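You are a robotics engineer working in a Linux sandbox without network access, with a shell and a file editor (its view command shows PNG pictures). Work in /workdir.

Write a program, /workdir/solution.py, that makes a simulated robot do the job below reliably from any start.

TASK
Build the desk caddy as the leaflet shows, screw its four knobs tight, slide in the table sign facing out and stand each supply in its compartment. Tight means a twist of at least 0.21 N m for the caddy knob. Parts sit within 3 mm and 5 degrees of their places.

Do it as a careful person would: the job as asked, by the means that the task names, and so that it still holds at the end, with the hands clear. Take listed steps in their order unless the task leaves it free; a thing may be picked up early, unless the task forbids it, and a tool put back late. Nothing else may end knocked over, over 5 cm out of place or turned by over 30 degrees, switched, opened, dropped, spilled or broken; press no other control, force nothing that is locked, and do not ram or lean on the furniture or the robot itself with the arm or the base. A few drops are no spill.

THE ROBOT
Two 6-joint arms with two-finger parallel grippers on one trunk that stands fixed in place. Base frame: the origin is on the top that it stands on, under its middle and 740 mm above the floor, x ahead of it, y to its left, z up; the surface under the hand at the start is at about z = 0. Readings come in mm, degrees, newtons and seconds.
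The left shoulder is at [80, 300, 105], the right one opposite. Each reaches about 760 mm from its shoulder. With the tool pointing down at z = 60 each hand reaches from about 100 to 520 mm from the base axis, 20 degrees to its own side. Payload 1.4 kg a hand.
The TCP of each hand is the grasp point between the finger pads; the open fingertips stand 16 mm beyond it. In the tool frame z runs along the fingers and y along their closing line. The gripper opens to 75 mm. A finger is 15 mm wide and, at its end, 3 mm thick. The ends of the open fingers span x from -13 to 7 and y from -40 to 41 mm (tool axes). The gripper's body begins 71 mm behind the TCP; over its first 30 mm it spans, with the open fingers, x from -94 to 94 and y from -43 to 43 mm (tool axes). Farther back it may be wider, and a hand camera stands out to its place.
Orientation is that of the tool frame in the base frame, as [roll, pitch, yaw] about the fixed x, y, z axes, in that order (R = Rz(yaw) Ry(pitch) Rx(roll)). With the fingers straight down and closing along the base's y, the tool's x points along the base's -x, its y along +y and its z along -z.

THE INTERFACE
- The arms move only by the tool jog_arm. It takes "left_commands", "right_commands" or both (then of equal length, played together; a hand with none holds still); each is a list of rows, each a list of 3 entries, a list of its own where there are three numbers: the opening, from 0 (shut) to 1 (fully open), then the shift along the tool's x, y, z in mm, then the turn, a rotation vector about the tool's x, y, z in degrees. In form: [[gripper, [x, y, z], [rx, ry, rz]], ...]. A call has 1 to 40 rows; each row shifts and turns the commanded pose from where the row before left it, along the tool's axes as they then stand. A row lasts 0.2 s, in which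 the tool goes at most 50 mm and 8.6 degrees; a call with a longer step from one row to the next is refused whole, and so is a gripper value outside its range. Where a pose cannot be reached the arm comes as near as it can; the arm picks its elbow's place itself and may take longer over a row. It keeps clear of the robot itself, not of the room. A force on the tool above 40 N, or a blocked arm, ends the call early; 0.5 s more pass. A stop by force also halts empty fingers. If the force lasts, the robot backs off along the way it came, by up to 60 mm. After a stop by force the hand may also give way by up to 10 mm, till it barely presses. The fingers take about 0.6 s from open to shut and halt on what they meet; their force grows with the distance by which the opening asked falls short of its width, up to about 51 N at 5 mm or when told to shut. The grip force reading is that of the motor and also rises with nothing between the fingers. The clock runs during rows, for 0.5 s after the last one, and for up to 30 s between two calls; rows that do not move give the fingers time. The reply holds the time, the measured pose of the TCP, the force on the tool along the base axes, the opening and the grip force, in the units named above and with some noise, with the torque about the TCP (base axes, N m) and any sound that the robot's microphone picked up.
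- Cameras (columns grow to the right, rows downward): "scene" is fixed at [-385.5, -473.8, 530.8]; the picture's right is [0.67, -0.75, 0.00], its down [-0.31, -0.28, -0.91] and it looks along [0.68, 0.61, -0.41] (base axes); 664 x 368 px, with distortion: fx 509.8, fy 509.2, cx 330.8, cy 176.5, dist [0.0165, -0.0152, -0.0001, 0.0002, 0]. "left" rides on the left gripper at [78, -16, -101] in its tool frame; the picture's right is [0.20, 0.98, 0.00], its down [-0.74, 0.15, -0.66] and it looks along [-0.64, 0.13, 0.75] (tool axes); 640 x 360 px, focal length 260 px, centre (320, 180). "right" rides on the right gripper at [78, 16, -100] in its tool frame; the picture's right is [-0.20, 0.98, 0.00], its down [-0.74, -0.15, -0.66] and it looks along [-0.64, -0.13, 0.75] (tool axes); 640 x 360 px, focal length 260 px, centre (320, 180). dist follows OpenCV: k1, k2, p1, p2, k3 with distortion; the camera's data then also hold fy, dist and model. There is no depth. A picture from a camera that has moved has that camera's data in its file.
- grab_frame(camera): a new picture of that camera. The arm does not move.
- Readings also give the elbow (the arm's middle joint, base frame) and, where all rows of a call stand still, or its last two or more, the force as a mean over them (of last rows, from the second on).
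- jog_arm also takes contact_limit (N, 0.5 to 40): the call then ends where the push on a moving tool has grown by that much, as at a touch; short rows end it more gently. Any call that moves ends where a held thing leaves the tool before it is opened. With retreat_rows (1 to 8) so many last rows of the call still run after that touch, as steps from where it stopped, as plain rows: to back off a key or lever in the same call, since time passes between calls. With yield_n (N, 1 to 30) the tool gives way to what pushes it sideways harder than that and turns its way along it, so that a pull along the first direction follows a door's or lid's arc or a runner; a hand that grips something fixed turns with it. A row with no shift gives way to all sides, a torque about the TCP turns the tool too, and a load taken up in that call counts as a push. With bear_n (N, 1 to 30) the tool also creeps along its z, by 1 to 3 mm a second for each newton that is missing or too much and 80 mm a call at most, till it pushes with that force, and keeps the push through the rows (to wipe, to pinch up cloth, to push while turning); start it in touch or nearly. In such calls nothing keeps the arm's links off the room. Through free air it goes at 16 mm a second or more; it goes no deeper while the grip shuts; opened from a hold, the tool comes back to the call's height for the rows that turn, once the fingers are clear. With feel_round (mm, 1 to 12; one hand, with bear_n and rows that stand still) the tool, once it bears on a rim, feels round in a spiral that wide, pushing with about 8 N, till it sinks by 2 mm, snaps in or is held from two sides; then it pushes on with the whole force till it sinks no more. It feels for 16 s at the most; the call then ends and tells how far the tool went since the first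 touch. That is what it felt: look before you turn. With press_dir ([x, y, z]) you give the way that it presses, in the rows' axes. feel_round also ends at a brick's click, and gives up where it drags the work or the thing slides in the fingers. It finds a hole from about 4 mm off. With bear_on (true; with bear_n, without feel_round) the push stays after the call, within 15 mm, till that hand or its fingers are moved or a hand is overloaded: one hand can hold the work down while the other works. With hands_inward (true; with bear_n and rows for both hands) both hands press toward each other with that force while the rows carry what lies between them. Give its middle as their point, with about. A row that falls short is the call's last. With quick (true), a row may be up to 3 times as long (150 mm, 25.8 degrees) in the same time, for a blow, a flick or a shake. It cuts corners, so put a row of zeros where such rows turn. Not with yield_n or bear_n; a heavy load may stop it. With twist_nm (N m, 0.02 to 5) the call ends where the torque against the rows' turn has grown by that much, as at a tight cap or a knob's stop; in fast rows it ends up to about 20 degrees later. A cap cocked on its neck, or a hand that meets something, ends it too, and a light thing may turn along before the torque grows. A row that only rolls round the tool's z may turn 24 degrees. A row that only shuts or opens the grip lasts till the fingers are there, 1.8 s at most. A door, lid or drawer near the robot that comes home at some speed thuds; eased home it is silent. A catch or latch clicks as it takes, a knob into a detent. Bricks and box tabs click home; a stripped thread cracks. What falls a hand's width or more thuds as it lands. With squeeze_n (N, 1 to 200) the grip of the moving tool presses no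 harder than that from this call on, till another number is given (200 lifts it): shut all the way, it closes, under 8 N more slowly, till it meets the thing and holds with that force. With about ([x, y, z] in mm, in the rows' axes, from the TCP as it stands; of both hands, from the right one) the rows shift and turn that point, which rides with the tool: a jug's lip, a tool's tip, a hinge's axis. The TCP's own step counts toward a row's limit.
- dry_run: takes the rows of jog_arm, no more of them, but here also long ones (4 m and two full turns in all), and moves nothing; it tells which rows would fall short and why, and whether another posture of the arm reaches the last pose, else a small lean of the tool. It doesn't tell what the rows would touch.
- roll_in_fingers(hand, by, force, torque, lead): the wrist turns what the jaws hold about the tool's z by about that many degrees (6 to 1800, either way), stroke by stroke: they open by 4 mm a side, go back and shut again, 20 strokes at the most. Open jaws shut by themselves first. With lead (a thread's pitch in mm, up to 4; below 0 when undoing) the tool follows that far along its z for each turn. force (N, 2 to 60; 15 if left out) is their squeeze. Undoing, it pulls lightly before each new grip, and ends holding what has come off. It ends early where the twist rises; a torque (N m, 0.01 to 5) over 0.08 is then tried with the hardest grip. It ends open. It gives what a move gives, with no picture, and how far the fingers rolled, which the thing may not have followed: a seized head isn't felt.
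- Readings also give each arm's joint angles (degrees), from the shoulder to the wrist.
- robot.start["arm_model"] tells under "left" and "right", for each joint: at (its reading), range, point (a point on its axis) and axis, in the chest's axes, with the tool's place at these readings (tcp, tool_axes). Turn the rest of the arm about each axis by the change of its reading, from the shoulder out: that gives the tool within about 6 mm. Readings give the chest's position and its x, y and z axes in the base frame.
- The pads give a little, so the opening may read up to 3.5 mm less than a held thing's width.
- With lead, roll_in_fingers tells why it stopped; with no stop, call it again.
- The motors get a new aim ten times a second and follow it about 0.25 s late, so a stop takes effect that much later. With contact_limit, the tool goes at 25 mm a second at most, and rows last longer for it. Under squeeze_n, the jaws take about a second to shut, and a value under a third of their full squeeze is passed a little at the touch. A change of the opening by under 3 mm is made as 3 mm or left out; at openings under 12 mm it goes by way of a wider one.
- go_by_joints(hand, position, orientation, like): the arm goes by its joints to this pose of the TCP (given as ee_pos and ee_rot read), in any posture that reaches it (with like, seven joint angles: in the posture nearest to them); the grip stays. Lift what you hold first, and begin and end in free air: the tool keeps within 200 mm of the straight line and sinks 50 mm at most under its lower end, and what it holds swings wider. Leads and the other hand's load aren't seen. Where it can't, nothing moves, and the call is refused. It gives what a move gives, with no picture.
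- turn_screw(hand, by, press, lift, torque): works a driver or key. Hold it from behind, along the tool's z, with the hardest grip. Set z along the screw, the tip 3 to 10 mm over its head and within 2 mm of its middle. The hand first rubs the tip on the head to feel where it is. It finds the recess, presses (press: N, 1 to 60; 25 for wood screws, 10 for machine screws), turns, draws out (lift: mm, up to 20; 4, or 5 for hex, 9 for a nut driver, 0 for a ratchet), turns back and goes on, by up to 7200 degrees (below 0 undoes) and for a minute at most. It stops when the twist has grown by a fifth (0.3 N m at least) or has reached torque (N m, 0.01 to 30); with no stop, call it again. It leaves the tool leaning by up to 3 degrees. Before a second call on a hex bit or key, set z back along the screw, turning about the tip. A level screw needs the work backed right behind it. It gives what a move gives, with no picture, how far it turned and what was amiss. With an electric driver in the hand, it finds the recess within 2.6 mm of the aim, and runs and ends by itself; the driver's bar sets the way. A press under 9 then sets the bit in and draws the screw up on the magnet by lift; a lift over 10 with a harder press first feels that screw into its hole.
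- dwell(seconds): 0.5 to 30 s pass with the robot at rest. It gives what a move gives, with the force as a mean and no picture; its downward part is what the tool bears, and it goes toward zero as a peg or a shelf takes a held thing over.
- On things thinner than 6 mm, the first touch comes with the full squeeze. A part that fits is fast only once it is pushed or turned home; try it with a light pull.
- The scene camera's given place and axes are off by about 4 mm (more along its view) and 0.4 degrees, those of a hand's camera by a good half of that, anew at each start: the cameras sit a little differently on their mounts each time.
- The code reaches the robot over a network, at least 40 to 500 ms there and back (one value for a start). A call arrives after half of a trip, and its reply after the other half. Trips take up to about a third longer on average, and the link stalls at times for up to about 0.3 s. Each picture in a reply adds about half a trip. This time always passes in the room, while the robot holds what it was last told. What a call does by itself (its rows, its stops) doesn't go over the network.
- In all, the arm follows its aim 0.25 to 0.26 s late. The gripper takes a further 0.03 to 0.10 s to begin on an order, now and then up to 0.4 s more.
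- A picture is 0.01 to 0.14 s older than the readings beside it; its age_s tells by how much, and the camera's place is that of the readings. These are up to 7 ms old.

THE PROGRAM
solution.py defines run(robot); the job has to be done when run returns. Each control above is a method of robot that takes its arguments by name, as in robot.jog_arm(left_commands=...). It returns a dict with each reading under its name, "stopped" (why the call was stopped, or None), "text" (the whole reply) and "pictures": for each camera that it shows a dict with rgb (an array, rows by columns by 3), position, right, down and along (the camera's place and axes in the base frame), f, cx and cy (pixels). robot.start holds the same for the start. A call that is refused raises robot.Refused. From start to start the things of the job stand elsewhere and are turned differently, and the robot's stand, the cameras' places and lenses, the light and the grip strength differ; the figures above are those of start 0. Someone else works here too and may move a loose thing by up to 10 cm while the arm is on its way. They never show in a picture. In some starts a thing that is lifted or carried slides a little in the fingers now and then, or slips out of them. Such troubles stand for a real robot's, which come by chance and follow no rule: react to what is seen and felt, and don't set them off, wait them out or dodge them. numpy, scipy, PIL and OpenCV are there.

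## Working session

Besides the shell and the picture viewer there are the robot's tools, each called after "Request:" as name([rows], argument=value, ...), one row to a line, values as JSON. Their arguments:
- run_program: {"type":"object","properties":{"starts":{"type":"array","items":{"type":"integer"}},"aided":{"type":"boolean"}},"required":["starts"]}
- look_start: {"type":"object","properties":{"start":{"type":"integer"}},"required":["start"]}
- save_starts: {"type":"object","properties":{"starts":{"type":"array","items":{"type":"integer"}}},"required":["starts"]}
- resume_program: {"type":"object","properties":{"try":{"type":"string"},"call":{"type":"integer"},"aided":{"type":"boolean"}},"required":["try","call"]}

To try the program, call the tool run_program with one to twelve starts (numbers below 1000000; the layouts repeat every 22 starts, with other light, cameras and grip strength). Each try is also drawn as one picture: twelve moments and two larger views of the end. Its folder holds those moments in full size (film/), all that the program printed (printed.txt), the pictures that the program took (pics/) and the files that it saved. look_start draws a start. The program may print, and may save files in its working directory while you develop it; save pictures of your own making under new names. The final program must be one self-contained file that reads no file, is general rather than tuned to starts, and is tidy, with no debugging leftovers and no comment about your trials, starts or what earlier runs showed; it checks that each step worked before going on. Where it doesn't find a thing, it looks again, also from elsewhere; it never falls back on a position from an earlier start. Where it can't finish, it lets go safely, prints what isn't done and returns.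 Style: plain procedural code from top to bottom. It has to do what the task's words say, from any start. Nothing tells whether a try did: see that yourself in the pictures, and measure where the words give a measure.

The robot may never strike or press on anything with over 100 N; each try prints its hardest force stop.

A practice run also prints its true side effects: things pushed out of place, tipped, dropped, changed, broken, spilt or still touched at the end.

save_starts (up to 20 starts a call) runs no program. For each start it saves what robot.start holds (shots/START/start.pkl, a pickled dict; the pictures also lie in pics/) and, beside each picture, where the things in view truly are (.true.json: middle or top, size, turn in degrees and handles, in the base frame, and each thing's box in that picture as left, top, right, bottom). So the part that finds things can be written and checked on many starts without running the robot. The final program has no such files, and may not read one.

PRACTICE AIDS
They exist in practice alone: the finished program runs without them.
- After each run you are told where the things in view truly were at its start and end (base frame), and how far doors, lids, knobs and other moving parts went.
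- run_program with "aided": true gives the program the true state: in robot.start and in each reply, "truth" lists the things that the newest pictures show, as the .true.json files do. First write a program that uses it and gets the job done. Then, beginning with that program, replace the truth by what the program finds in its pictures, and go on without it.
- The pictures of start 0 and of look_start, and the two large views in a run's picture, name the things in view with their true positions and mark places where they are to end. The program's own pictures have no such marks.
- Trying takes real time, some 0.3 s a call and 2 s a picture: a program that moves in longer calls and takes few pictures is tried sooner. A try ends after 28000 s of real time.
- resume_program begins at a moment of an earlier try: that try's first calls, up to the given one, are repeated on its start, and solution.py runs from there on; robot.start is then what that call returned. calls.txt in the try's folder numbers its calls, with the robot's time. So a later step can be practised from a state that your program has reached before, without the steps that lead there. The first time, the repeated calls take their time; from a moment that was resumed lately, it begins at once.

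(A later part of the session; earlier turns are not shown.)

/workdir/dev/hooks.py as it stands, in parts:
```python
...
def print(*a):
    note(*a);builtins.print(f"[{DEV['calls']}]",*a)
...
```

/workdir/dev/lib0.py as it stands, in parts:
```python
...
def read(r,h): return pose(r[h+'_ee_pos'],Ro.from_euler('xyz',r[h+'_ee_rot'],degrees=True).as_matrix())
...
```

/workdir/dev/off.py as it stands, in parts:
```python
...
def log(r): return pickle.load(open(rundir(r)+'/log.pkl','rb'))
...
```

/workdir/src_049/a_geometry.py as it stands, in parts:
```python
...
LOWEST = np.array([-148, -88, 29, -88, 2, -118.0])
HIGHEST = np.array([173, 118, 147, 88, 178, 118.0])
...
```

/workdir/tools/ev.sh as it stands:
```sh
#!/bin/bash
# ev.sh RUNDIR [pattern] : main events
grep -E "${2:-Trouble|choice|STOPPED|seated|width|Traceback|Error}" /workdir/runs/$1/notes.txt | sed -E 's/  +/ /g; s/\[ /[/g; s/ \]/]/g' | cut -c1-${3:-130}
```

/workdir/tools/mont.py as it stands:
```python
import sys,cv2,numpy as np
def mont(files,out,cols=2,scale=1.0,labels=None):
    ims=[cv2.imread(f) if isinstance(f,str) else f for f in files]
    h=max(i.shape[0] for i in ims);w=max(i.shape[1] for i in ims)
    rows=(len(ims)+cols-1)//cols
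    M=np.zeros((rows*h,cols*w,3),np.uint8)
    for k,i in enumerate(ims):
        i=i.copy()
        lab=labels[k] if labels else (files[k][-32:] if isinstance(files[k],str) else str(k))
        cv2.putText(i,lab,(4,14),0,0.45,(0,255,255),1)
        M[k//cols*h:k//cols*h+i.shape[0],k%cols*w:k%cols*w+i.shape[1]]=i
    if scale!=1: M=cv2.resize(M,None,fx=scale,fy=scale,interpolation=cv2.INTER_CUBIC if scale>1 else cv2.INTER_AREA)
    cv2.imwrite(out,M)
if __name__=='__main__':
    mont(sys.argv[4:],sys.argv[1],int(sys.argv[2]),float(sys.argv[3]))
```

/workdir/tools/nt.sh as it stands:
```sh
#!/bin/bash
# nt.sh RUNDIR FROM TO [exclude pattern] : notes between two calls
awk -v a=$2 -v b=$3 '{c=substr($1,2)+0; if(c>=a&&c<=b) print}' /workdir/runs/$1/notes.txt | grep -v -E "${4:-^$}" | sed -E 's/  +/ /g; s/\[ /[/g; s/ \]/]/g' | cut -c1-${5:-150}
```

```bash
cd /workdir && cat src/h_planning.py src/z_main.py
```

```text
# ---------------------------------------------------------------- choosing hand, grasp and seat

EASY, HARDEST = 2.7, 14
WAY_IN, WAY_OUT, SHORT, LIFT, STROKE_STEP, PRESS = 20, 12, 22, 15, 7.0, 17
CADDY_OUTLINE = np.array([(x, y, 8) for x in range(-70, 71, 20) for y in range(-70, 71, 20) if 70 in (abs(x), abs(y))], float)


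def supposing(job, thing, **changes):
    """The job as it would be with the thing changed so, and that thing."""
    moved = dict(thing, **changes)
    things = [moved if t is thing else t for t in job["things"]]
    return dict(job, things=things, caddy=things[0]), moved


def tilt_of(tools):
    return np.degrees(np.arccos(np.clip(-tools[..., Z, Z], -1, 1)))


def strain(job, hand, tools, width, ignore=None):
    """For each row of tool poses, how near it comes to the joints' limits, to things and to earlier mishaps; infinite if too near."""
    q = joints_to_reach(job, hand, tools)
    room, gap = joint_room(q).min(1), np.zeros(len(q))
    within = room > 1
    failures = sum(np.abs(q - failed).max(2).min(1) < 7 for failed in job["failed at"][hand])
    if within.any():
        gaps, heights = clearance(job, hand, q[within].reshape(-1, 6), width, ignore=ignore)
        gap[within] = np.minimum(gaps, 4 * heights).reshape(within.sum(), -1).min(1)
    chance = job["random"].uniform(0, min(job["troubles"], 4) / 2, len(q))
    near_limits = 1.5 * ramp(room, 16, 3) + 2 * ramp(room, 4, 1)
    return np.where(gap > 0, near_limits + (1 + job["troubles"]) * ramp(gap, 7, 0) + tilt_of(tools[:, 0]) / 50 + 2 * failures + chance, np.inf)


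def eased(job, hand, tools, drop=0, room=6):
    """These tool poses, pitched about a point this far under the fingers where a joint would have less than this room."""
    pivot = -(np.expand_dims(drop, -1) * tools[..., Z, :3])[..., None, :]
    options = tools[..., None, :, :] @ pose(pivot, spin(Y, np.array([0, 4, -4, 8, -8, 12, -12, 16, -16, 21, -21.0]))) @ pose(-pivot)
    best = np.minimum(joint_room(joints_to_reach(job, hand, options)), room).argmax(-1)
    return np.take_along_axis(options, best[..., None, None, None], -3)[..., 0, :, :]


def backed_off(job, hand, at, distance, drop=0):
    """Tool poses back from these along the fingers, and more upward where the camera hangs low under the hand."""
    upward = ramp(-at[..., Z, X], 0.55, 0.95)
    return eased(job, hand, at @ pose(-distance * np.stack([upward, 0 * upward, 1 - upward / 2], -1)), drop)


def drawn_up(job, hand, at, thing):
    """Tool poses after a thing is lifted off its place and drawn back; one from a rack is only pitched about its foot."""
    return backed_off(job, hand, raised(at, LIFT), LIFT, at[..., Z, 3] * thing["rack"])


def strain_to_take(job, hand, thing, grasps):
    at = thing["pose"] @ grasps
    before = backed_off(job, hand, at, thing["standoff"])
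    eyes = (before @ job["mount"][hand])[:, None, :3, 3]
    sight_lines = eyes + np.linspace(0.3, 1, 20)[:, None] * (apply(thing["pose"], thing["marks"][0]) - eyes)
    hidden = ramp(gap_to_things(dict(job, racks=[]), sight_lines, np.zeros(20), thing), 12, 0)
    tools = np.stack([at, before, backed_off(job, hand, at, SHORT + 5), drawn_up(job, hand, at, thing)], 1)
    lever = np.abs(grasps[:, Z, 3] - thing["marks"][0, Z]) * np.hypot(*thing["pose"][:2, Z])
    cost = strain(supposing(job, thing, margin=-3)[0], hand, tools, thing["thickness"] + WAY_IN)
    return cost + hidden + askew(thing, grasps) / 10 + lever / 15


def waiting_height(job, thing):
    """How high over its seat a thing is clear of all that is in the caddy."""
    return max(thing["entry"] + 20, job["caddy"]["model"]["bounds"][1][Z] + 10 - thing["seats"][0][Z, 3])


def strain_to_seat(job, hand, thing, seats, grasps):
    """The strain for each seat with each grasp; the camera should see much of the caddy from over the seat."""
    tools, which = np.unique((seats[:, None] @ flattened(thing, grasps)).reshape(-1, 4, 4).round(5), axis=0, return_inverse=True)
    at, caddy = job["caddy"]["pose"] @ raised(tools, thing["release"]), job["caddy"]["pose"]
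    over = raised(at, waiting_height(job, thing) - thing["release"])
    swung = [turned(raised(at, 25 * (n % 2)), angle) for n, angle in enumerate(thing["swing"] + thing["swing"][-1:])]
    cost = strain(job, hand, np.stack([at, over] + swung, 1), thing["thickness"] + WAY_OUT)
    cost += ramp(np.linalg.norm(at[:, :2, 3] - arm_root(hand)[:2], axis=1), 380, 560)
    seen = sight_of(over @ job["mount"][hand], open_view(job, hand, thing["thickness"]), apply(caddy, CADDY_OUTLINE)) > 0
    cost += 2 * ramp(seen.mean(1), 0.5, 0.15) + np.where((tilt_of(at) > thing["steepest"]) | (seen.mean(1) < 0.15), np.inf, 0)
    return cost[which].reshape(len(seats), -1)


def is_in(thing):
    return thing["state"] in ("started", "built")


def free_seats(job, thing):
    taken = [t["seat"][:3, 3] for t in job["things"] if is_in(t) and t["name"] == thing["name"]]
    return np.array([s for s in thing["seats"] if all(np.linalg.norm(s[:3, 3] - place) > 20 for place in taken)])


def way_to_take(job, hand, thing, grasps):
    """The hand, the thing, those of the grasps by which it can take the thing, and their strain.

    The grasp in which a thing is held counts as the harder the more often it has failed.
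    """
    if job["held"][hand]:
        return hand, thing, inv(thing["grip"])[None], np.full(1, 2.0 * thing["tries"])
    cost = strain_to_take(job, hand, thing, grasps)
    return hand, thing, grasps[np.isfinite(cost)], cost[np.isfinite(cost)]


def ways_to_take(job, things, grasps="grasps"):
    """The ways in which the hands can take one of the things, the easiest first; a thing that is held goes before all."""
    pairs = [(hand, held) for hand, held in job["held"].items() if held] or [(hand, t) for hand in job["hands"] for t in things]
    ways = [way_to_take(job, hand, thing, thing[grasps]) for hand, thing in pairs]
    return sorted([way for way in ways if len(way[3])], key=lambda way: way[3].min())


def best_way(job, ways):
    """The least strain with which a thing can be built in, and the hand, thing, grasp and seat for it."""
    best = (np.inf,)
    for hand, thing, grasps, taking in ways:
        if taking.min(initial=np.inf) < best[0]:
            seats = free_seats(job, thing)
            cost = taking + strain_to_seat(job, hand, thing, seats, grasps)
            seat, grasp = np.unravel_index(cost.argmin(), cost.shape)
            if cost.min() < best[0]:
                best = (cost.min(), hand, thing, grasps[grasp], seats[seat])
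    return best


def gap_on_table(job, points, ignore):
    """For each row of points near the table, the least gap to things, fixtures and whatever else lies about."""
    radii = np.zeros(points.shape[1])
    clutter = job["clutter"].query(points[..., :2])[0].min(1)
    return np.minimum.reduce([gap_to_things(job, points, radii, ignore), gap_to_fixtures(job, points, radii), clutter,
                              gap_to_balls(points, radii, COLUMN_BALLS[:, :3], COLUMN_BALLS[:, 3] + 25)])


def slide_path(start, goal):
    """Poses by which the caddy slides and turns from start to goal, both included."""
    shift, turn = (goal - start)[:3, 3], wrap(yaw_of(goal) - yaw_of(start))
    shares = np.linspace(0, 1, int(max(np.linalg.norm(shift) / 8, abs(turn) / 4)) + 2)
    return pose(shares[:, None] * shift) @ turned(start, shares * turn)


def best_handle(job, goal):
    """The least strain with which the caddy can be slid to the goal, and the hand, part and grasp for it."""
    caddy, best = job["caddy"], (np.inf,)
    path = slide_path(caddy["pose"], goal)
    gaps = gap_on_table(job, apply(path, CADDY_OUTLINE), caddy)
    if gaps.min() < min(10, gaps[0] - 1):
        return best
    for hand in [hand for hand in job["hands"] if not job["held"][hand]]:
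        for part in [t for t in job["things"] if t["state"] == "built" and len(t["handles"])]:
            grasps = part["seat"] @ part["handles"]
            along = path[::3] @ grasps[:, None]
            along = np.concatenate([along, (goal @ grasps)[:, None], raised(goal @ grasps, 50)[:, None]], 1)
            at = caddy["pose"] @ grasps
            cost = strain(job, hand, np.stack([at, backed_off(job, hand, at, part["standoff"])], 1), part["thickness"] + WAY_IN)
            cost += strain(job, hand, along, part["thickness"] + WAY_IN, caddy)
            if cost.min() < best[0]:
                best = (cost.min(), hand, part, grasps[cost.argmin()])
    return best


def best_slide(job, strain_there, limit, least=0.0):
    """The best new pose for the caddy if, with the trouble of getting there, it makes a strain less than the limit."""
    caddy, best = job["caddy"], None
    goals = shifted(caddy["pose"], 70, 35, range(-150, 151, 30 if limit < HARDEST / 2 else 15))
    steps = offset(caddy["pose"], goals)
    trouble = 1 + np.linalg.norm(steps[:, :2], axis=1) / 50 + np.abs(steps[:, 5]) / 120
    for n in np.argsort(trouble)[1:]:
        if trouble[n] + least > limit:
            break
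        handle = best_handle(job, goals[n])
        if np.isfinite(handle[0]):
            cost = trouble[n] + handle[0] / 3 + strain_there(supposing(job, caddy, pose=goals[n])[0])
            if cost < limit:
                limit, best = cost - 0.3, handle[1:] + (goals[n],)
    return limit, best


def strain_with_relay(job, things):
    """The least strain with which one of the things can be taken and, in another grasp if need be, built in."""
    for _, thing, _, taking in ways_to_take(job, things)[:1]:
        grasps = thing["grasps"]
        return taking.min() + best_way(job, [(hand, thing, grasps, np.zeros(len(grasps))) for hand in job["hands"]])[0]
    return np.inf


def free_spots(job, thing, count, lying=False):
    """Poses for the thing: in its rack, or on bare parts of the table, drawn by chance."""
    if thing["rack"]:
        return turned(levelled(thing["taken at"], thing["rest"]), [0, 180])
    places = job["random"].uniform([40, -750, 0], [400, 750, 0], (40 * count, 3))
    places = places[gap_on_table(job, places[:, None] + [0, 0, 15], thing) > 55 + 30 * lying][:count]
    return pose(places, spin(Z, job["random"].uniform(0, 360, len(places)))) @ centred(thing, thing["rests"][lying])


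def best_relay(job, ways, strain_there, limit, lying=False):
    """The best spot to put a thing on if, with the trouble of getting it there, that makes a strain less than the limit."""
    best = None
    for hand, thing, grasps, taking in [way for way in ways if job["held"][way[0]] or not way[1]["rack"]][:2]:
        spots = free_spots(job, thing, 300, lying)
        for spot in spots[np.argsort(np.linalg.norm((spots - job["caddy"]["pose"])[:, :2, 3], axis=1))[:150]]:
            there, moved = supposing(dict(job, held=dict.fromkeys(SIDE)), thing, pose=spot)
            bringing = 2 + taking * (not job["held"][hand]) + strain_to_take(there, hand, moved, flattened(thing, grasps))
            if bringing.min() + 0.5 < limit:
                cost = bringing.min() + strain_there(there, moved)
                if cost < limit:
                    limit, best = cost - 0.3, (hand, thing, grasps[bringing.argmin()], spot)
    return limit, best


def strain_to_go_on(job, thing):
    return strain_with_relay(job, [thing])


def may_take(hand, q, width, room):
    """Whether these postures keep this far from the joints' limits and from the robot's own zones."""
    return (joint_room(q) > room) & (gap_to_zones(hand, q, width) > room / 2)


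def best_stroke(job, knob):
    """The strain of the longest clockwise stroke round a knob on its stud, and the hand, knob and grasps along it."""
    grasps, strokes = turned(raised(knob["seat"] @ knob["grasps"][0], 1), np.arange(360, -360, -STROKE_STEP)), []
    tools = job["caddy"]["pose"] @ grasps
    for hand in job["hands"]:
        free = np.isfinite(strain(job, hand, np.stack([tools, raised(tools, knob["standoff"])], 1), knob["thickness"] + WAY_IN))
        for force, room in ((0, 9), (PRESS, 4)):
            free &= may_take(hand, pressing(job, hand, tools, force), knob["thickness"], room)
        strokes += [(50 / len(grasps[stretch]) + 0.4 * (hand != job["at work"]), hand, knob, grasps[stretch])
                    for stretch in ndimage.find_objects(ndimage.label(free)[0]) if len(grasps[stretch]) > 7]
    return min(strokes, key=lambda stroke: stroke[0], default=(np.inf,))


def tightening_plans(job, knobs):
    """Plans toward tightening the first of the knobs, the best last."""
    limit, *stroke = best_stroke(job, knobs[0])
    slide = best_slide(job, lambda there: best_stroke(there, knobs[0])[0], min(limit, HARDEST), 2)[1] if limit > 5 else None
    return [(tighten, stroke), (slide_caddy, slide)]


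def easier_plans(job, ways, limit):
    """Plans to slide the caddy or to stand a thing elsewhere after which it is built in with less strain, the best last."""
    def after_slide(there):
        return best_way(there, [way_to_take(there, *way[:3]) for way in ways[:2]])[0]

    def after_relay(there, moved):
        return best_way(there, ways_to_take(there, [moved]))[0]

    limit, slide = best_slide(job, after_slide, limit, ways[0][3].min())
    return [(slide_caddy, slide), (relay, best_relay(job, ways, after_relay, limit)[1])]


def clearing_plans(job, things):
    """Plans to get the caddy or a neighbour out of the way to one of the things, the best last."""
    def afterwards(there, *_):
        return strain_with_relay(there, things)

    neighbours = [t for t in standing_things(job)[1:] if t["name"] != things[0]["name"]
                  and np.linalg.norm((t["pose"] - things[0]["pose"])[:2, 3]) < 160]
    limit, slide = best_slide(job, afterwards, min(afterwards(job), HARDEST) + job["troubles"], 3)
    return [(slide_caddy, slide), (relay, best_relay(job, ways_to_take(job, neighbours), afterwards, limit)[1])]


def building_plans(job, things):
    """Plans toward building in one of the things, the best last."""
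    ways = ways_to_take(job, things)
    limit, *way = best_way(job, ways)
    note("direct", things[0]["name"], limit)
    return [(build, way)] + (easier_plans(job, ways, min(limit, HARDEST)) if ways and limit > EASY else [])


def turning_plans(job, things):
    """A plan to lay one of the things that lies on its side where it can be stood up."""
    ways = [way for way in ways_to_take(job, things, "overhand") if is_lying(way[1])]
    return [(relay, best_relay(job, ways, strain_to_go_on, HARDEST + 6, lying=True)[1])]


def thinning_plans(job, things):
    """A plan to stand what is nearest to the caddy or to the first of the things farther off."""
    def distance(thing):
        return min(np.linalg.norm(apply(t["pose"], middle)[:2] - thing["pose"][:2, 3]) - size
                   for t, middle, size in ((job["caddy"], np.zeros(3), 70), (things[0], things[0]["marks"][0], 0)))

    neighbours = [t for t in standing_things(job)[1:] if t is not things[0] and distance(t) < 130]
    ways = sorted(ways_to_take(job, neighbours), key=lambda way: distance(way[1]))
    return [(relay, best_relay(job, ways, lambda _, moved: 0 if distance(moved) > 130 else np.inf, HARDEST + 6)[1])]


def choose(job, things):
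    """What to do next toward building in one of these things: a function and its arguments.

    Any other thing that a hand holds or that lies on the base is stood on the table first.
    """
    started = [t for t in things if t["state"] == "started"]
    on_base = [t for t in standing_things(job) if is_lying(t) and grounded(job, apply(t["pose"], t["marks"]))[:, Z].any()]
    strays = [way for way in ways_to_take(job, on_base) if all(way[1] is not t for t in things)]
    if strays:
        planners = [lambda *_: [(relay, best_relay(job, strays, strain_to_go_on, HARDEST)[1])]]
    else:
        planners = [tightening_plans] if started else [building_plans, clearing_plans, turning_plans]
    for planner in planners + [thinning_plans] * (job["troubles"] > 2):
        for action, plan in reversed(planner(job, started or things)):
            if plan:
                note("choice", planner.__name__, action.__name__, plan[0], plan[1]["name"], *((tilt_of(plan[2]), plan[3][:3, 3], yaw_of(plan[3] @ inv(plan[1]["rest"]))) if len(plan) > 3 else [len(plan[2])]))
                return action, plan
    raise RuntimeError(f"no hand can get on with the {things[0]['name']}")
# ---------------------------------------------------------------- the job

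def new_job(robot):
    caddy = dict(name="caddy", model=BASE, rest=np.eye(4), signs=np.zeros(1), rack=False, margin=0, state="lost")
    job = {"robot": robot, "reading": robot.start, "random": np.random.default_rng(0), "troubles": 0,
           "caddy": caddy, "things": [caddy] + [dict(kind, state="lost", missing=False) for kind in KINDS for _ in range(kind["count"])],
           "racks": [], "far edge": ([0], [NEAREST_LEAFLET]), "back wall": 600, "side edges": (-NEAREST_WALL, NEAREST_WALL),
           "floor": OVER_EVERYTHING, "hands": list(SIDE), "at work": None, "held": dict.fromkeys(SIDE),
           "error": dict.fromkeys(SIDE, arm_error(0 * USUAL_ERRORS)), "tint": dict.fromkeys(SIDE, USUAL_TINT),
           "opening": dict.fromkeys(SIDE, 75), "lead": dict.fromkeys(SIDE, np.zeros(6)), "aim known": dict.fromkeys(SIDE, False),
           "failed at": {hand: [] for hand in SIDE}, "aim": {}, "mount": {}}
    for hand in SIDE:
        picture = robot.start["pictures"][hand]
        axes = Rotation.from_matrix(np.array([picture["right"], picture["down"], picture["along"]]).T).as_matrix()
        job["mount"][hand] = inv(read_pose(robot.start, hand)) @ pose(picture["position"], axes)
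        job["aim"][hand] = motor_joints(job, hand)
    return job


def attempt(job, action, *arguments):
    """Runs an action and recovers from a mishap; tells whether it went without one."""
    try:
        action(job, *arguments)
        return True
    except (RuntimeError, job["robot"].Refused) as trouble:
        print("Trouble:", trouble)
        if action is not recover:
            attempt(job, recover)
        return False


def recover(job):
    """After a mishap, notes whether the hand still has its thing, lets go of anything else and lifts the hand clear."""
    hand = job["at work"]
    if hand:
        job["failed at"][hand].append(job["aim"][hand])
        thing, width = job["held"][hand], job["reading"][hand + "_gripper_width"]
        if thing and width < max(1.2, thing["thickness"] - 5):
            job["held"][hand], thing["state"] = None, "lost"
        elif thing and thing["state"] == "threaded":
            job["held"][hand] = None
            build_in(job, thing, thing["seat"], "started")
        if not job["held"][hand] and job["opening"][hand] == 0 and width > 1.2:
            set_opening(job, hand, width + WAY_OUT, rest=3)
        start = true_pose(job, hand, job["aim"][hand])
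        path = straight_path(job, hand, start, raised(start, np.clip(150 - start[Z, 3], 5, 70)), 10)
        drive(job, hand, path[np.minimum.accumulate(joint_room(path)) > 1])


def advance(job, things):
    """Does the next action toward building in one of these things; a lost one is looked for at once and again at last."""
    for thing in [job["caddy"]] + things:
        if thing["state"] == "lost" and (thing is job["caddy"] or not thing["missing"] or all(t["missing"] for t in things)):
            thing["missing"] = True
            search(job, thing)
        thing["missing"] = thing["state"] == "lost"
    for thing in pushed_aside(job):
        thing["state"] = "lost"
        search(job, thing)
    action, plan = choose(job, [t for t in things if t["state"] != "lost"])
    action(job, *plan)


def do_step(job, kinds):
    """Builds in all things of these kinds, trying again after mishaps; tells whether they are all in."""
    names, job["troubles"], job["failed at"] = [kind["name"] for kind in kinds], 0, {hand: [] for hand in SIDE}
    for _ in range(60):
        left = [t for t in job["things"] if t["name"] in names and t["state"] != "built"]
        if not left or job["troubles"] > 8:
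            break
        checkpoint(job, "before " + left[0]["name"])
        job["troubles"] += not attempt(job, advance, left)
    return not left


def put_away(job, hand):
    """Sets down what the hand still holds and parks it."""
    if job["held"][hand]:
        spots = free_spots(job, job["held"][hand], 300)
        tools = spots @ inv(job["held"][hand]["grip"])
        set_down(job, hand, spots[strain(job, hand, np.stack([tools, raised(tools, 50)], 1), 50).argmin()])
    park(job, hand)


def finish_job(job):
    for hand in sorted(SIDE, key=lambda hand: hand != job["at work"]):
        attempt(job, put_away, hand)
    left = [t["name"] for t in job["things"][1:] if t["state"] != "built"]
    print("Not done: " + ", ".join(left) if left else "The caddy is built and filled.")


def run(robot):
    job = new_job(robot)
    if any(attempt(job, survey) for _ in range(3)):
        for kinds in STEPS:
            if not do_step(job, kinds):
                break
    finish_job(job)
```

```bash
cd /workdir && cat dev/off.py | head -80; bash tools/ev.sh 049_start368 "" 220 | tail -40
```

```text
import glob,sys,pickle
sys.path.insert(0,'/workdir/tools')
from mont import mont
for f in sorted(glob.glob('/workdir/src/*.py')): exec(compile(open(f).read(),f,'exec'))
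np.set_printoptions(precision=2,suppress=True,linewidth=190)
def note(*a): print(*[round(float(x),2) if isinstance(x,(float,np.floating)) else x for x in a])
def checkpoint(*a): pass
def rundir(r): return sorted(glob.glob(f'/workdir/runs/{r}*'))[0]
def log(r): return pickle.load(open(rundir(r)+'/log.pkl','rb'))
def ck(r,c): return pickle.load(open(rundir(r)+f'/ck_{c}.pkl','rb'))
def toview(d):
    rgb=cv2.imdecode(d['png'],1);v=dict(rgb=rgb,like=colour_maps(rgb,d.get('tint',USUAL_TINT)),focal=d['f'],centre=d['c'],camera=d['camera'],hand=d['hand'],joints=d['joints'],tool=d['tool'],fingers=finger_model(d['width']),things=d['things'],width=d['width'])
    v['free']=d['free'] if 'free' in d else open_view(dict(mount={d['hand']:inv(d['tool'])@d['camera']},held={d['hand']:None}),d['hand'],d['width']);return v
def views(r,calls=None): return {l[1]:toview(l[2]) for l in log(r) if l[0]=='view' and (calls is None or l[1] in calls)}
def draw(view,bodies=(),s=2,crop=None,gamma=.8):
    im=cv2.resize(np.clip(255*(view['rgb']/255)**gamma,0,255).astype(np.uint8)[...,::-1],None,fx=s,fy=s,interpolation=cv2.INTER_CUBIC)
    for n,b in enumerate(bodies):
        E=visible_edges(view,[b]+[c for c in bodies if c is not b]) if len(b['model']['points']) else None
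        for p,N in zip((project(view,apply(b['pose'],E['points']))+.5)*s-.5,E['normals']):
            t=np.array([N[1],-N[0]])*s*.4;cv2.line(im,tuple(np.round((p-t)*8).astype(int)),tuple(np.round((p+t)*8).astype(int)),(255,0,255),1,cv2.LINE_AA,3)
    im=im[::-1,::-1].copy()
    if crop: x,y,a,b=crop;im=im[max(0,int((y-b)*s)):int((y+b)*s),max(0,int((x-a)*s)):int((x+a)*s)].copy()
    return im
def classes(view):
    pal=np.array([[120,160,120],[120,190,230],[30,70,140],[0,0,255],[0,255,255],[0,255,0],[255,0,0],[200,200,0],[255,255,255],[0,140,255],[255,0,160],[60,60,60],[0,0,0]],float)
    M=view['like'].astype(float);return (pal[M.argmax(0)]*M.max(0)[...,None]).astype(np.uint8)[::-1,::-1].copy()
class Fake:
    def __init__(s,n): s.start=pickle.load(open(f'/workdir/shots/{n}/start.pkl','rb'))
def pfit(builder,p0,cases,rounds=4,prior=2.0,leeway=(3,3,3,2,2,2)):
    """cases: [view,pose,other bodies]; fits the builder's parameters and every pose"""
    from scipy.spatial import cKDTree
    p=np.array(p0,float);n=len(p)
    for it in range(rounds):
        M=builder(*p);P=[builder(*(p+.1*e)) for e in np.eye(n)];H=np.eye(n)/prior**2;g=(np.array(p0)-p)/prior**2;res=[]
        for c in cases:
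            v=c[0];b=dict(model=M,pose=c[1]);B=[b]+c[2];fit(v,B,leeway,stages=ROUGH_TO_FINE[(0 if it==0 else 3):]);c[1]=b['pose']
            E=visible_edges(v,B);px=project(v,apply(b['pose'],E['points']));sh,cl=match_by_contrast(v,px,E,2.5 if it<rounds-2 else 1.5)
            w=cl/(1+(sh/.7)**2);J=[]
            def allpts(m):
                eye=apply(inv(b['pose']),v['camera'][:3,3]);pts=[m['points']];ds=[m['directions']]
                for x,y,r,z0,z1,_ in m['cylinders']:
                    dx,dy=eye[:2]-(x,y)
                    if np.hypot(dx,dy)>1.2*r and z1-z0>=2:
                        hs=spaced(z0,z1,m['step'])[:,None]*[0,0,1]
                        for a in np.arctan2(dy,dx)+np.arccos(r/np.hypot(dx,dy))*np.array([1,-1]): pts.append([x+r*np.cos(a),y+r*np.sin(a),0]+hs);ds.append(np.tile([0,0,1.],(len(hs),1)))
                return np.vstack(pts),np.vstack(ds)
            A,D=allpts(M);d0=D[cKDTree(A).query(E['points'])[1]]
            for m in P:
                A2,D2=allpts(m);k=cKDTree(np.c_[A2,10*D2]).query(np.c_[E['points'],10*d0])[1];dl=A2[k]-E['points'];dl-=(dl*(d0+D2[k])/2).sum(1)[:,None]*(d0+D2[k])/2;dl[np.linalg.norm(dl,axis=1)>.3]=0
                J.append(((project(v,apply(b['pose'],E['points']+dl))-px)*E['normals']).sum(1)/.1)
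            for e in np.eye(6): J.append(((project(v,apply(nudge(b['pose'],.01*e),E['points']))-px)*E['normals']).sum(1)/.01)
            J=np.array(J).T;A_=J.T@(J*w[:,None])*4;A_[n:,n:]+=np.diag(1/np.square(leeway));b_=J.T@(w*sh)*4
            K=A_[:n,n:]@np.linalg.inv(A_[n:,n:]);H+=A_[:n,:n]-K@A_[n:,:n];g+=b_[:n]-K@b_[n:];res.append(np.sqrt((w*sh**2).sum()/w.sum()))
        p=p+np.linalg.solve(H,g);print(p,'sd',np.sqrt(np.diag(np.linalg.inv(H))),'rms',np.mean(res).round(2))
    return p
def th(v,n): return next(t for t in v['things'] if t['name']==n)
def fing(v): return dict(model=v['fingers'],pose=v['tool'])
import json
def old_survey(r):
    job=pickle.load(open(sorted(glob.glob(rundir(r)+'/ck_*.pkl'))[0],'rb'));V=[]
    for c,v in views(r).items():
        if v['width']<5 and v['joints'][3]<100 and v['hand'] in (job['hands'] if len(job['hands'])==2 else ['left']): v['call']=c;place_camera(job,v);V.append(v)
    job['tint']={}
    for h in {v['hand'] for v in V}: measure_tint(job,[v for v in V if v['hand']==h])
    return job,V
def true_things(n):
    out={}
    for f in glob.glob(f'/workdir/shots/{n}/**/*.true.json',recursive=True):
        d=json.load(open(f))
        for t in (d if isinstance(d,list) else d['things']): out[t['name'],tuple(np.round(t['centre']))]=t
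    return list(out.values())
def ortho(V,step=2.5):
    P=table_places(step);F=P.reshape(-1,3);acc=np.zeros(P.shape);W=np.zeros(P.shape[:2])
    for v in V:
        w=(sight_of(v['camera'],v['free'],F).reshape(P.shape[:2]))**3;acc+=w[...,None]*sample(v['rgb'],project(v,P));W+=w
    return (acc/(W[...,None]+1e-9))[::-1,::-1,::-1].astype(np.uint8).copy()
def run_truth(r):
    out={}
    for l in log(r):
        if l[0]=='call':
[1385 2362s] STOPPED jog_arm stopped in row 11 (right hand): the torque grew by the amount asked; the commanded pose is now the measured one
[1390 2371s] width 26.5 27.6
[1405 2395s] width 26.8 27.6
[1406 2398s] STOPPED jog_arm stopped in row 11 (right hand): the torque grew by the amount asked; the commanded pose is now the measured one
[1410 2407s] width 26.8 27.6
[1424 2430s] width 26.5 27.6
[1425 2433s] STOPPED jog_arm stopped in row 10 (right hand): the torque grew by the amount asked; the commanded pose is now the measured one
[1430 2442s] width 26.8 27.6
[1444 2465s] width 26.8 27.6
[1445 2468s] STOPPED jog_arm stopped in row 10 (right hand): the torque grew by the amount asked; the commanded pose is now the measured one
[1450 2477s] width 26.8 27.6
[1464 2500s] width 26.8 27.6
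[1465 2503s] STOPPED jog_arm stopped in row 10 (right hand): the torque grew by the amount asked; the commanded pose is now the measured one
[1470 2512s] width 26.5 27.6
[1484 2535s] width 26.5 27.6
[1491 2558s] width 26.8 27.6
[1493 2562s] STOPPED jog_arm stopped in row 6 (right hand): the torque grew by the amount asked; the commanded pose is now the measured one
[1498 2570s] width 26.5 27.6
[1505 2580s] choice building_plans build right table sign 0.0 [0. -58.45 38.] -180.0
[1515 2601s] width 2.1 3.0
[1524 2615s] Trouble: a pose is out of reach
[1525 2617s] choice building_plans build right table sign 0.51 [0. -58.45 38.] -180.0
[1531 2623s] Trouble: a pose is out of reach
[1532 2625s] choice building_plans relay right table sign 0.56 [189.36 -205.49 5.] -89.87
[1547 2646s] choice building_plans build right table sign 0.0 [0. -58.45 38.] 0.0
[1558 2661s] width 2.1 3.0
[1567 2672s] Trouble: a pose is out of reach
[1568 2674s] choice building_plans build right table sign 1.14 [0. -58.45 38.] 0.0
[1574 2682s] Trouble: a pose is out of reach
[1575 2684s] choice building_plans relay right table sign 1.14 [190.49 -209.97 5.] 90.02
[1587 2710s] Trouble: the table sign does not go back into its rack
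[1588 2712s] choice building_plans build right table sign 1.2 [0. -58.45 38.] 0.0
[1592 2722s] Trouble: a pose is out of reach
[1593 2724s] choice building_plans relay right table sign 1.22 [190.49 -209.97 5.] 90.02
[1605 2749s] Trouble: the table sign does not go back into its rack
[1606 2751s] choice building_plans relay right table sign 1.28 [190.49 -209.97 5.] 90.02
[1618 2774s] Trouble: the table sign does not go back into its rack
[1619 2777s] choice building_plans relay right table sign 1.29 [190.49 -209.97 5.] -89.98
[1631 2805s] Trouble: the table sign does not go back into its rack
[1644 2826s] Trouble: the table sign does not go back into its rack
```

```bash
cd /workdir && bash tools/nt.sh 049_start368 1504 1590 "^zzz" 230 | head -150
```

```text
[1505 2580s] locate caddy 0.72 0.73 [1.27 -3.42 -0.24 -0.04 -0.12 -1.19]
[1505 2580s] CHECKPOINT before table sign
[1505 2580s] direct table sign 2.97
[1505 2580s] choice building_plans build right table sign 0.0 [0. -58.45 38.] -180.0
[1509 2593s] signs [0. -2.68] [0. -3.82]
[1509 2593s] locate table sign 0.76 0.94 [1.72 -0.12 -1.55 -0.54 0.43 -0.49]
[1510 2593s] reach miss [4.06 -1.14 -20.75 -0.45 -0.5 -0.56]
[1511 2596s] lag [-0.23 0.29 -0.15 -0.3 0.29 -0.3] [-0.78 0.1 0.26]
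[1512 2596s] signs [0. -3.] [0. -6.49]
[1512 2596s] locate table sign 0.79 0.94 [-0.69 -0.49 -0.47 -0. -0.05 0.42]
[1512 2596s] reach miss [-0.86 1.25 -0.27 -0.52 -0.12 0.46]
[1513 2599s] settle [-0.64 1.01 -0.03 0.5 0.23 -0.01]
[1514 2599s] signs [0. -3.] [0. -9.49]
[1514 2599s] locate table sign 0.81 0.87 [1.03 0.57 -0.66 0.49 -0.22 -0.24]
[1514 2599s] at grasp [0.21 0.89 -0.68 1. 0.45 -0.25]
[1515 2601s] width 2.1 3.0
[1518 2604s] in hand table sign 0.63 0.63 [-0.12 0.03 0.13 0.46 0.28 -0.02] [-0.12 0.03 0.13 0.46 0.28 -0.02]
[1521 2610s] locate caddy 0.82 0.66 [-0.99 0.81 1.58 0.25 -0.25 0.3]
[1521 2610s] in hand table sign 0.8 0.8 [0.17 -0.01 -0.07 0.01 -0.14 -0.05] [0.05 0.02 0.06 0.48 0.15 -0.07]
[1521 2610s] CHECKPOINT over the seat table sign
[1523 2615s] lag [-0.03 -1.08 -1.45 -1.19 0.4 -0.19] [0.02 1.66 1.38]
[1524 2615s] locate caddy 0.76 0.68 [-1.71 0.34 0.7 0.08 0.34 -0.13]
[1524 2615s] in hand table sign 0.75 0.75 [-0.17 0.07 -0. 0.03 0.07 0.07] [-0.21 0.09 0.1 0.51 0.29 0.03]
[1524 2615s] line up miss [1.47 -1.62 -1.9 -0.16 -1.18 0.04]
[1524 2615s] Trouble: a pose is out of reach
[1525 2617s] CHECKPOINT before table sign
[1525 2617s] direct table sign 3.58
[1525 2617s] choice building_plans build right table sign 0.51 [0. -58.45 38.] -180.0
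[1528 2618s] locate caddy 0.8 0.69 [2.31 -0.54 -0.65 -0.21 -0.49 0.06]
[1528 2618s] in hand table sign 0.79 0.79 [0.33 0.1 -0.02 0.1 -0.35 0.05] [0.21 0.13 0.08 0.58 -0.06 0.03]
[1528 2618s] CHECKPOINT over the seat table sign
[1530 2623s] lag [-0.31 -0.78 -1.21 -1.14 0.51 -0.22] [0.52 0.49 1.97]
[1531 2623s] locate caddy 0.71 0.66 [-2.17 0.51 0.45 0.28 0.38 0.]
[1531 2623s] in hand table sign 0.73 0.73 [-0.2 0.11 0.06 0.13 -0.01 -0.09] [-0.23 0.17 0.15 0.62 0.2 -0.08]
[1531 2623s] line up miss [1.95 -0.45 -1.94 -0.53 -1.24 0.07]
[1531 2623s] Trouble: a pose is out of reach
[1532 2625s] CHECKPOINT before table sign
[1532 2625s] direct table sign 6.11
[1532 2625s] choice building_plans relay right table sign 0.56 [189.36 -205.49 5.] -89.87
[1535 2629s] in hand table sign 0.65 0.65 [0.12 0.01 -0.04 0.02 0.01 -0.13] [-0. 0.1 0.06 0.52 0.21 -0.14]
[1536 2632s] lag [-0.2 1.06 -1.15 -1.18 0.11 -0.15] [0.28 -0.11 2.46]
[1537 2632s] in hand table sign 0.76 0.76 [0.4 0.22 -0.07 -0.12 -1.84 -0.1] [0.4 0.32 0.01 0.4 -1.63 -0.17]
[1538 2635s] lag [-0.27 0.91 -1.13 -1.26 0.12 -0.06] [0.05 -0.5 2.77]
[1539 2635s] in hand table sign 0.81 0.81 [0.36 0.2 -0.06 -0.11 -1.81 -0.23] [0.35 0.33 0.02 0.41 -1.61 -0.31]
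[1540 2638s] lag [-0.04 0.81 -0.92 -1.1 0.15 -0.01] [-0.62 -0.19 2.12]
[1541 2639s] lower 12.0 [0.19 -0.37 11.7 -0.08 0.08 -0.11] [1.0, -0.1, 1.8]
[1542 2640s] lower 6.0 [0.37 -0.56 4.82 0.03 0.18 -0.11] [0.1, -0.4, 0.9]
[1543 2642s] lower -3.0 [0.23 -0.61 -0.29 -0.08 0.08 -0.11] [2.4, 0.5, 5.9]
[1547 2646s] signs [0. -2.71] [0. -12.49]
[1547 2646s] locate table sign 0.77 0.97 [-1.63 -0.68 -0.97 -0.58 0.38 -0.12]
[1547 2646s] CHECKPOINT before table sign
[1547 2646s] direct table sign 2.77
[1547 2646s] choice building_plans build right table sign 0.0 [0. -58.45 38.] 0.0
[1550 2650s] signs [0. -2.88] [0. -15.2]
[1550 2650s] locate table sign 0.82 0.97 [0.06 -0.92 -0.12 -0.45 0.2 0.04]
[1551 2650s] reach miss [0.91 -0.57 -16.28 0.28 -0.67 0.]
[1552 2654s] lag [0.02 0.95 -1.36 -1.37 0.06 -0.18] [0.26 0.15 3.7]
[1553 2654s] signs [0. -3.] [0. -18.08]
[1553 2654s] locate table sign 0.73 0.92 [-2.23 -0.04 2.02 0.21 -0.53 -0.04]
[1553 2654s] reach miss [-2.74 0.61 5.76 0.8 -0.23 -0.24]
[1554 2656s] lag [0.07 0.96 -1.24 -1.28 0.27 -0.08] [0.7 -0.57 3.32]
[1555 2656s] signs [0. -3.] [0. -21.08]
[1555 2656s] locate table sign 0.68 0.9 [-0.71 0.46 1.31 0.18 -0.09 -0.]
[1555 2656s] reach miss [-1.51 0.22 0.88 0.06 -0.08 0.05]
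[1556 2658s] settle [0.19 -0.07 0.65 -0.06 0.21 0.05]
[1557 2658s] signs [0. -3.] [0. -24.08]
[1557 2658s] locate table sign 0.31 0.74 [-12.09 0.3 0.48 0.27 0.26 0.52]
[1557 2658s] at grasp [0.19 -0.07 0.65 -0.06 0.21 0.05]
[1558 2661s] width 2.1 3.0
[1561 2664s] in hand table sign 0.75 0.75 [2.6 0.48 0.09 0.14 -0.69 -0.3] [2.6 0.48 0.09 0.14 -0.69 -0.3]
[1564 2668s] locate caddy 0.81 0.69 [1.1 -0.14 -0.59 -0.29 -0.17 0.01]
[1564 2668s] in hand table sign 0.74 0.74 [0.3 0.09 -0.02 0.07 -0.31 0.19] [0.3 0.57 -0.02 0.21 -0.31 -0.12]
[1564 2668s] CHECKPOINT over the seat table sign
[1566 2672s] lag [-0.15 -0.88 -0.92 -0.89 0.04 -0.23] [0.92 -0.01 0.12]
[1567 2672s] locate caddy 0.77 0.69 [-1.16 -0.01 0.84 0.1 0.24 -0.02]
[1567 2672s] in hand table sign 0.71 0.71 [0.1 0.1 -0.06 0.06 -0.06 0.32] [0.25 0.63 -0.07 0.23 -0.22 0.11]
[1567 2672s] line up miss [1.05 0.96 -0.82 0.19 -1.1 0.08]
[1567 2672s] Trouble: a pose is out of reach
[1568 2674s] CHECKPOINT before table sign
[1568 2674s] direct table sign 5.81
[1568 2674s] choice building_plans build right table sign 1.14 [0. -58.45 38.] 0.0
[1571 2678s] locate caddy 0.81 0.69 [1.89 -0.21 -0.45 -0.08 -0.34 0.01]
[1571 2678s] in hand table sign 0.73 0.73 [-0.19 0.06 -0. 0.03 0.19 0.04] [0.06 0.63 -0.02 0.24 -0.02 -0.07]
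[1571 2678s] CHECKPOINT over the seat table sign
[1573 2682s] lag [0.08 -1.14 -0.96 -0.93 0.35 -0.09] [-0.8 1.19 -0.73]
[1574 2682s] locate caddy 0.77 0.7 [-1.99 0.43 0.52 0.14 0.36 -0.01]
[1574 2682s] in hand table sign 0.75 0.75 [0.16 -0. -0.09 -0.19 -0.19 0.43] [0.32 0.59 -0.11 0.03 -0.31 0.34]
[1574 2682s] line up miss [2.51 -1.58 0.63 -0.06 -1.61 -0.07]
[1574 2682s] Trouble: a pose is out of reach
[1575 2684s] CHECKPOINT before table sign
[1575 2684s] direct table sign 9.01
[1575 2684s] choice building_plans relay right table sign 1.14 [190.49 -209.97 5.] 90.02
[1578 2692s] in hand table sign 0.7 0.7 [-0.07 -0.17 0. -0.15 -0. -0.25] [0.18 0.42 -0.02 0.06 -0.22 -0.32]
[1579 2695s] lag [0.01 1.35 -0.89 -0.44 0.18 -0.21] [1. 1.7 0.38]
[1580 2695s] in hand table sign 0.64 0.64 [-0.02 -0.04 0.06 -0.07 -0.08 0.06] [0.23 0.55 0.03 0.13 -0.3 -0.02]
[1581 2698s] lag [0. 1. -0.57 -0.68 0.16 0.01] [-0.7 -0.06 0.11]
[1582 2698s] in hand table sign 0.68 0.68 [0.12 0.06 -0.04 -0.02 -0.11 0.3] [0.35 0.65 -0.07 0.11 -0.32 0.28]
[1583 2701s] lag [-0.13 0.96 -0.53 -0.7 0.24 -0.11] [-0.75 -0.38 0.05]
[1584 2702s] lower 12.0 [1.42 -1.03 17.97 -0.24 -0.13 0.13] [2.5, 0.2, 10.9]
[1585 2705s] jiggle [1.01 -1.3 17.97 -0.54 -0.12 -0.06]
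[1586 2707s] jiggle [1.5 -1.2 18.07 -0.64 -0.11 0.34]
[1587 2710s] jiggle [0.63 -2.19 18.09 -0.33 -0.13 0.23]
[1587 2710s] Trouble: the table sign does not go back into its rack
[1588 2712s] CHECKPOINT before table sign
[1588 2712s] direct table sign 8.89
[1588 2712s] choice building_plans build right table sign 1.2 [0. -58.45 38.] 0.0
```

```bash
cd /workdir && sed -n 60,150p src/a_geometry.py && cat > dev/x1.py <<'EOF'
exec(open('/workdir/dev/off.py').read())
r='049_start368'
for l in log(r):
    if l[0]=='call' and 1520<=l[1]<=1531:
        rd=l[-1] if isinstance(l[-1],dict) else None
        print(l[1],l[2], rd and rd.get('right_joint angles'), rd and rd.get('right_ee_pos'))
print(LOWEST,HIGHEST)
EOF
python3 dev/x1.py
```

```text
def levelled(T, rest):
    """The pose nearest to T in which a thing rests on the table as it does in the pose rest."""
    return pose(T[:3, 3] * [1, 1, 0]) @ turned(rest, yaw_of(T @ inv(rest)))


def wrap(degrees, period=360):
    return (degrees + period / 2) % period - period / 2


def is_near(a, b, limit):
    """Whether two poses differ by less than this many millimetres and degrees."""
    return np.abs(offset(a, b)).max() < limit


def nudge(T, step):
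    """T moved in its own axes by three shifts and a rotation vector."""
    return T @ pose(step[:3], Rotation.from_rotvec(step[3:], degrees=True).as_matrix())


def offset(A, B):
    """The step that nudges A to B."""
    D = inv(A) @ B
    return np.concatenate([D[..., :3, 3], Rotation.from_matrix(D[..., :3, :3]).as_rotvec(degrees=True)], -1)


def between(A, B, count):
    """Poses on the straight way from A to B, without A."""
    return np.array([nudge(A, offset(A, B) * k / count) for k in range(1, count + 1)])


def ramp(x, zero, one):
    return np.clip((x - zero) / (one - zero), 0, 1)


def band(x, a, b, c, d):
    return np.minimum(ramp(x, a, b), ramp(x, d, c))


# ---------------------------------------------------------------- the arms' kinematics

SIDE = {"left": 1, "right": -1}
LOWEST = np.array([-148, -88, 29, -88, 2, -118.0])
HIGHEST = np.array([173, 118, 147, 88, 178, 118.0])
UPPER_ARM, FOREARM, FOREARM_BEND, WRIST_LINK, SHOULDER_OUT = 264.0, 252.24, 13.76, 74.0, 20.0
WRIST_IN_TOOL = np.array([-44.0, 0.0, -166.3])


def arm_root(hand):
    return np.array([60.0, 300.0 * SIDE[hand], 105.0])


def arm_chain(hand, q):
    """Shoulder, elbow and the two wrist joints at the joint angles q, and the tool's pose."""
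    q = np.moveaxis(np.asarray(q, float), -1, 0)
    swing, pitch = spin(Z, -SIDE[hand] * q[0]), q[1] + q[2] + q[3] - 180
    joints = [arm_root(hand) + SHOULDER_OUT * swing[..., X]]
    for length, angle in ((UPPER_ARM, q[1]), (FOREARM, q[1] + q[2] - FOREARM_BEND), (-WRIST_LINK, pitch)):
        joints.append(joints[-1] + length * (swing @ spin(Y, angle))[..., Z])
    R = swing @ spin(Y, pitch) @ spin(X, SIDE[hand] * (q[4] - 90)) @ spin(Z, SIDE[hand] * q[5]) @ DOWN
    return joints, pose(joints[-1] - R @ WRIST_IN_TOOL, R)


def tool_at(hand, q):
    return arm_chain(hand, q)[1]


def joints_for(hand, T):
    """Joint angles for the tool pose T; not a number where it is too far away."""
    wrist = T[..., :3, 3] + T[..., :3, :3] @ WRIST_IN_TOOL - arm_root(hand)
    swing = np.degrees(np.arctan2(wrist[..., Y], wrist[..., X]))
    M = spin(Z, -swing) @ T[..., :3, :3] @ DOWN
    pitch = np.arctan2(M[..., 0, 2], M[..., 2, 2])
    lean = np.degrees(np.arcsin(np.clip(-M[..., 1, 2], -1, 1)))
    roll = np.degrees(np.arctan2(M[..., 1, 0], M[..., 1, 1]))
    out = np.hypot(wrist[..., X], wrist[..., Y]) - SHOULDER_OUT + WRIST_LINK * np.sin(pitch)
    up = wrist[..., Z] + WRIST_LINK * np.cos(pitch)
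    cosine = (out ** 2 + up ** 2 - UPPER_ARM ** 2 - FOREARM ** 2) / (2 * UPPER_ARM * FOREARM)
    bend = np.arccos(np.where(np.abs(cosine) <= 1, cosine, np.nan))
    shoulder = np.degrees(np.arctan2(out, up) - np.arctan2(FOREARM * np.sin(bend), UPPER_ARM + FOREARM * cosine))
    elbow = np.degrees(bend) + FOREARM_BEND
    s = SIDE[hand]
    return np.stack([-s * swing, shoulder, elbow, 180 + np.degrees(pitch) - shoulder - elbow, 90 + s * lean, s * roll], -1)


def joint_room(q):
    """Degrees left to the nearest joint limit."""
    return np.nan_to_num(np.minimum(q - LOWEST, HIGHEST - q).min(-1), nan=-999)


1520 jog_arm [59.5, 9.0, 0.0, 90.0, 81.4, 89.4, 26.6] [179.5, -55.1, 146.9]
1521 grab_frame None None
1522 jog_arm [59.6, 8.7, 0.0, 92.2, 79.3, 89.0, 26.6] [178.1, -54.2, 139.1]
1523 jog_arm [57.5, 17.6, 0.0, 85.1, 85.1, 85.7, 24.3] [184.6, -47.8, 130.1]
1524 grab_frame None None
1525 jog_arm [57.5, 17.6, 0.0, 85.2, 85.1, 85.7, 24.3] [184.5, -47.8, 130.0]
1526 dry_run None None
1527 jog_arm [59.8, 8.2, 0.0, 90.0, 80.8, 88.8, 27.2] [177.3, -51.8, 150.2]
1528 grab_frame None None
1529 jog_arm [59.9, 8.2, 0.0, 92.1, 78.8, 89.2, 27.2] [178.0, -51.3, 141.2]
1530 jog_arm [57.8, 17.9, 0.0, 84.8, 85.2, 86.0, 24.6] [184.2, -46.5, 129.7]
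1531 grab_frame None None
[-148.  -88.   29.  -88.    2. -118.] [173. 118. 147.  88. 178. 118.]
```

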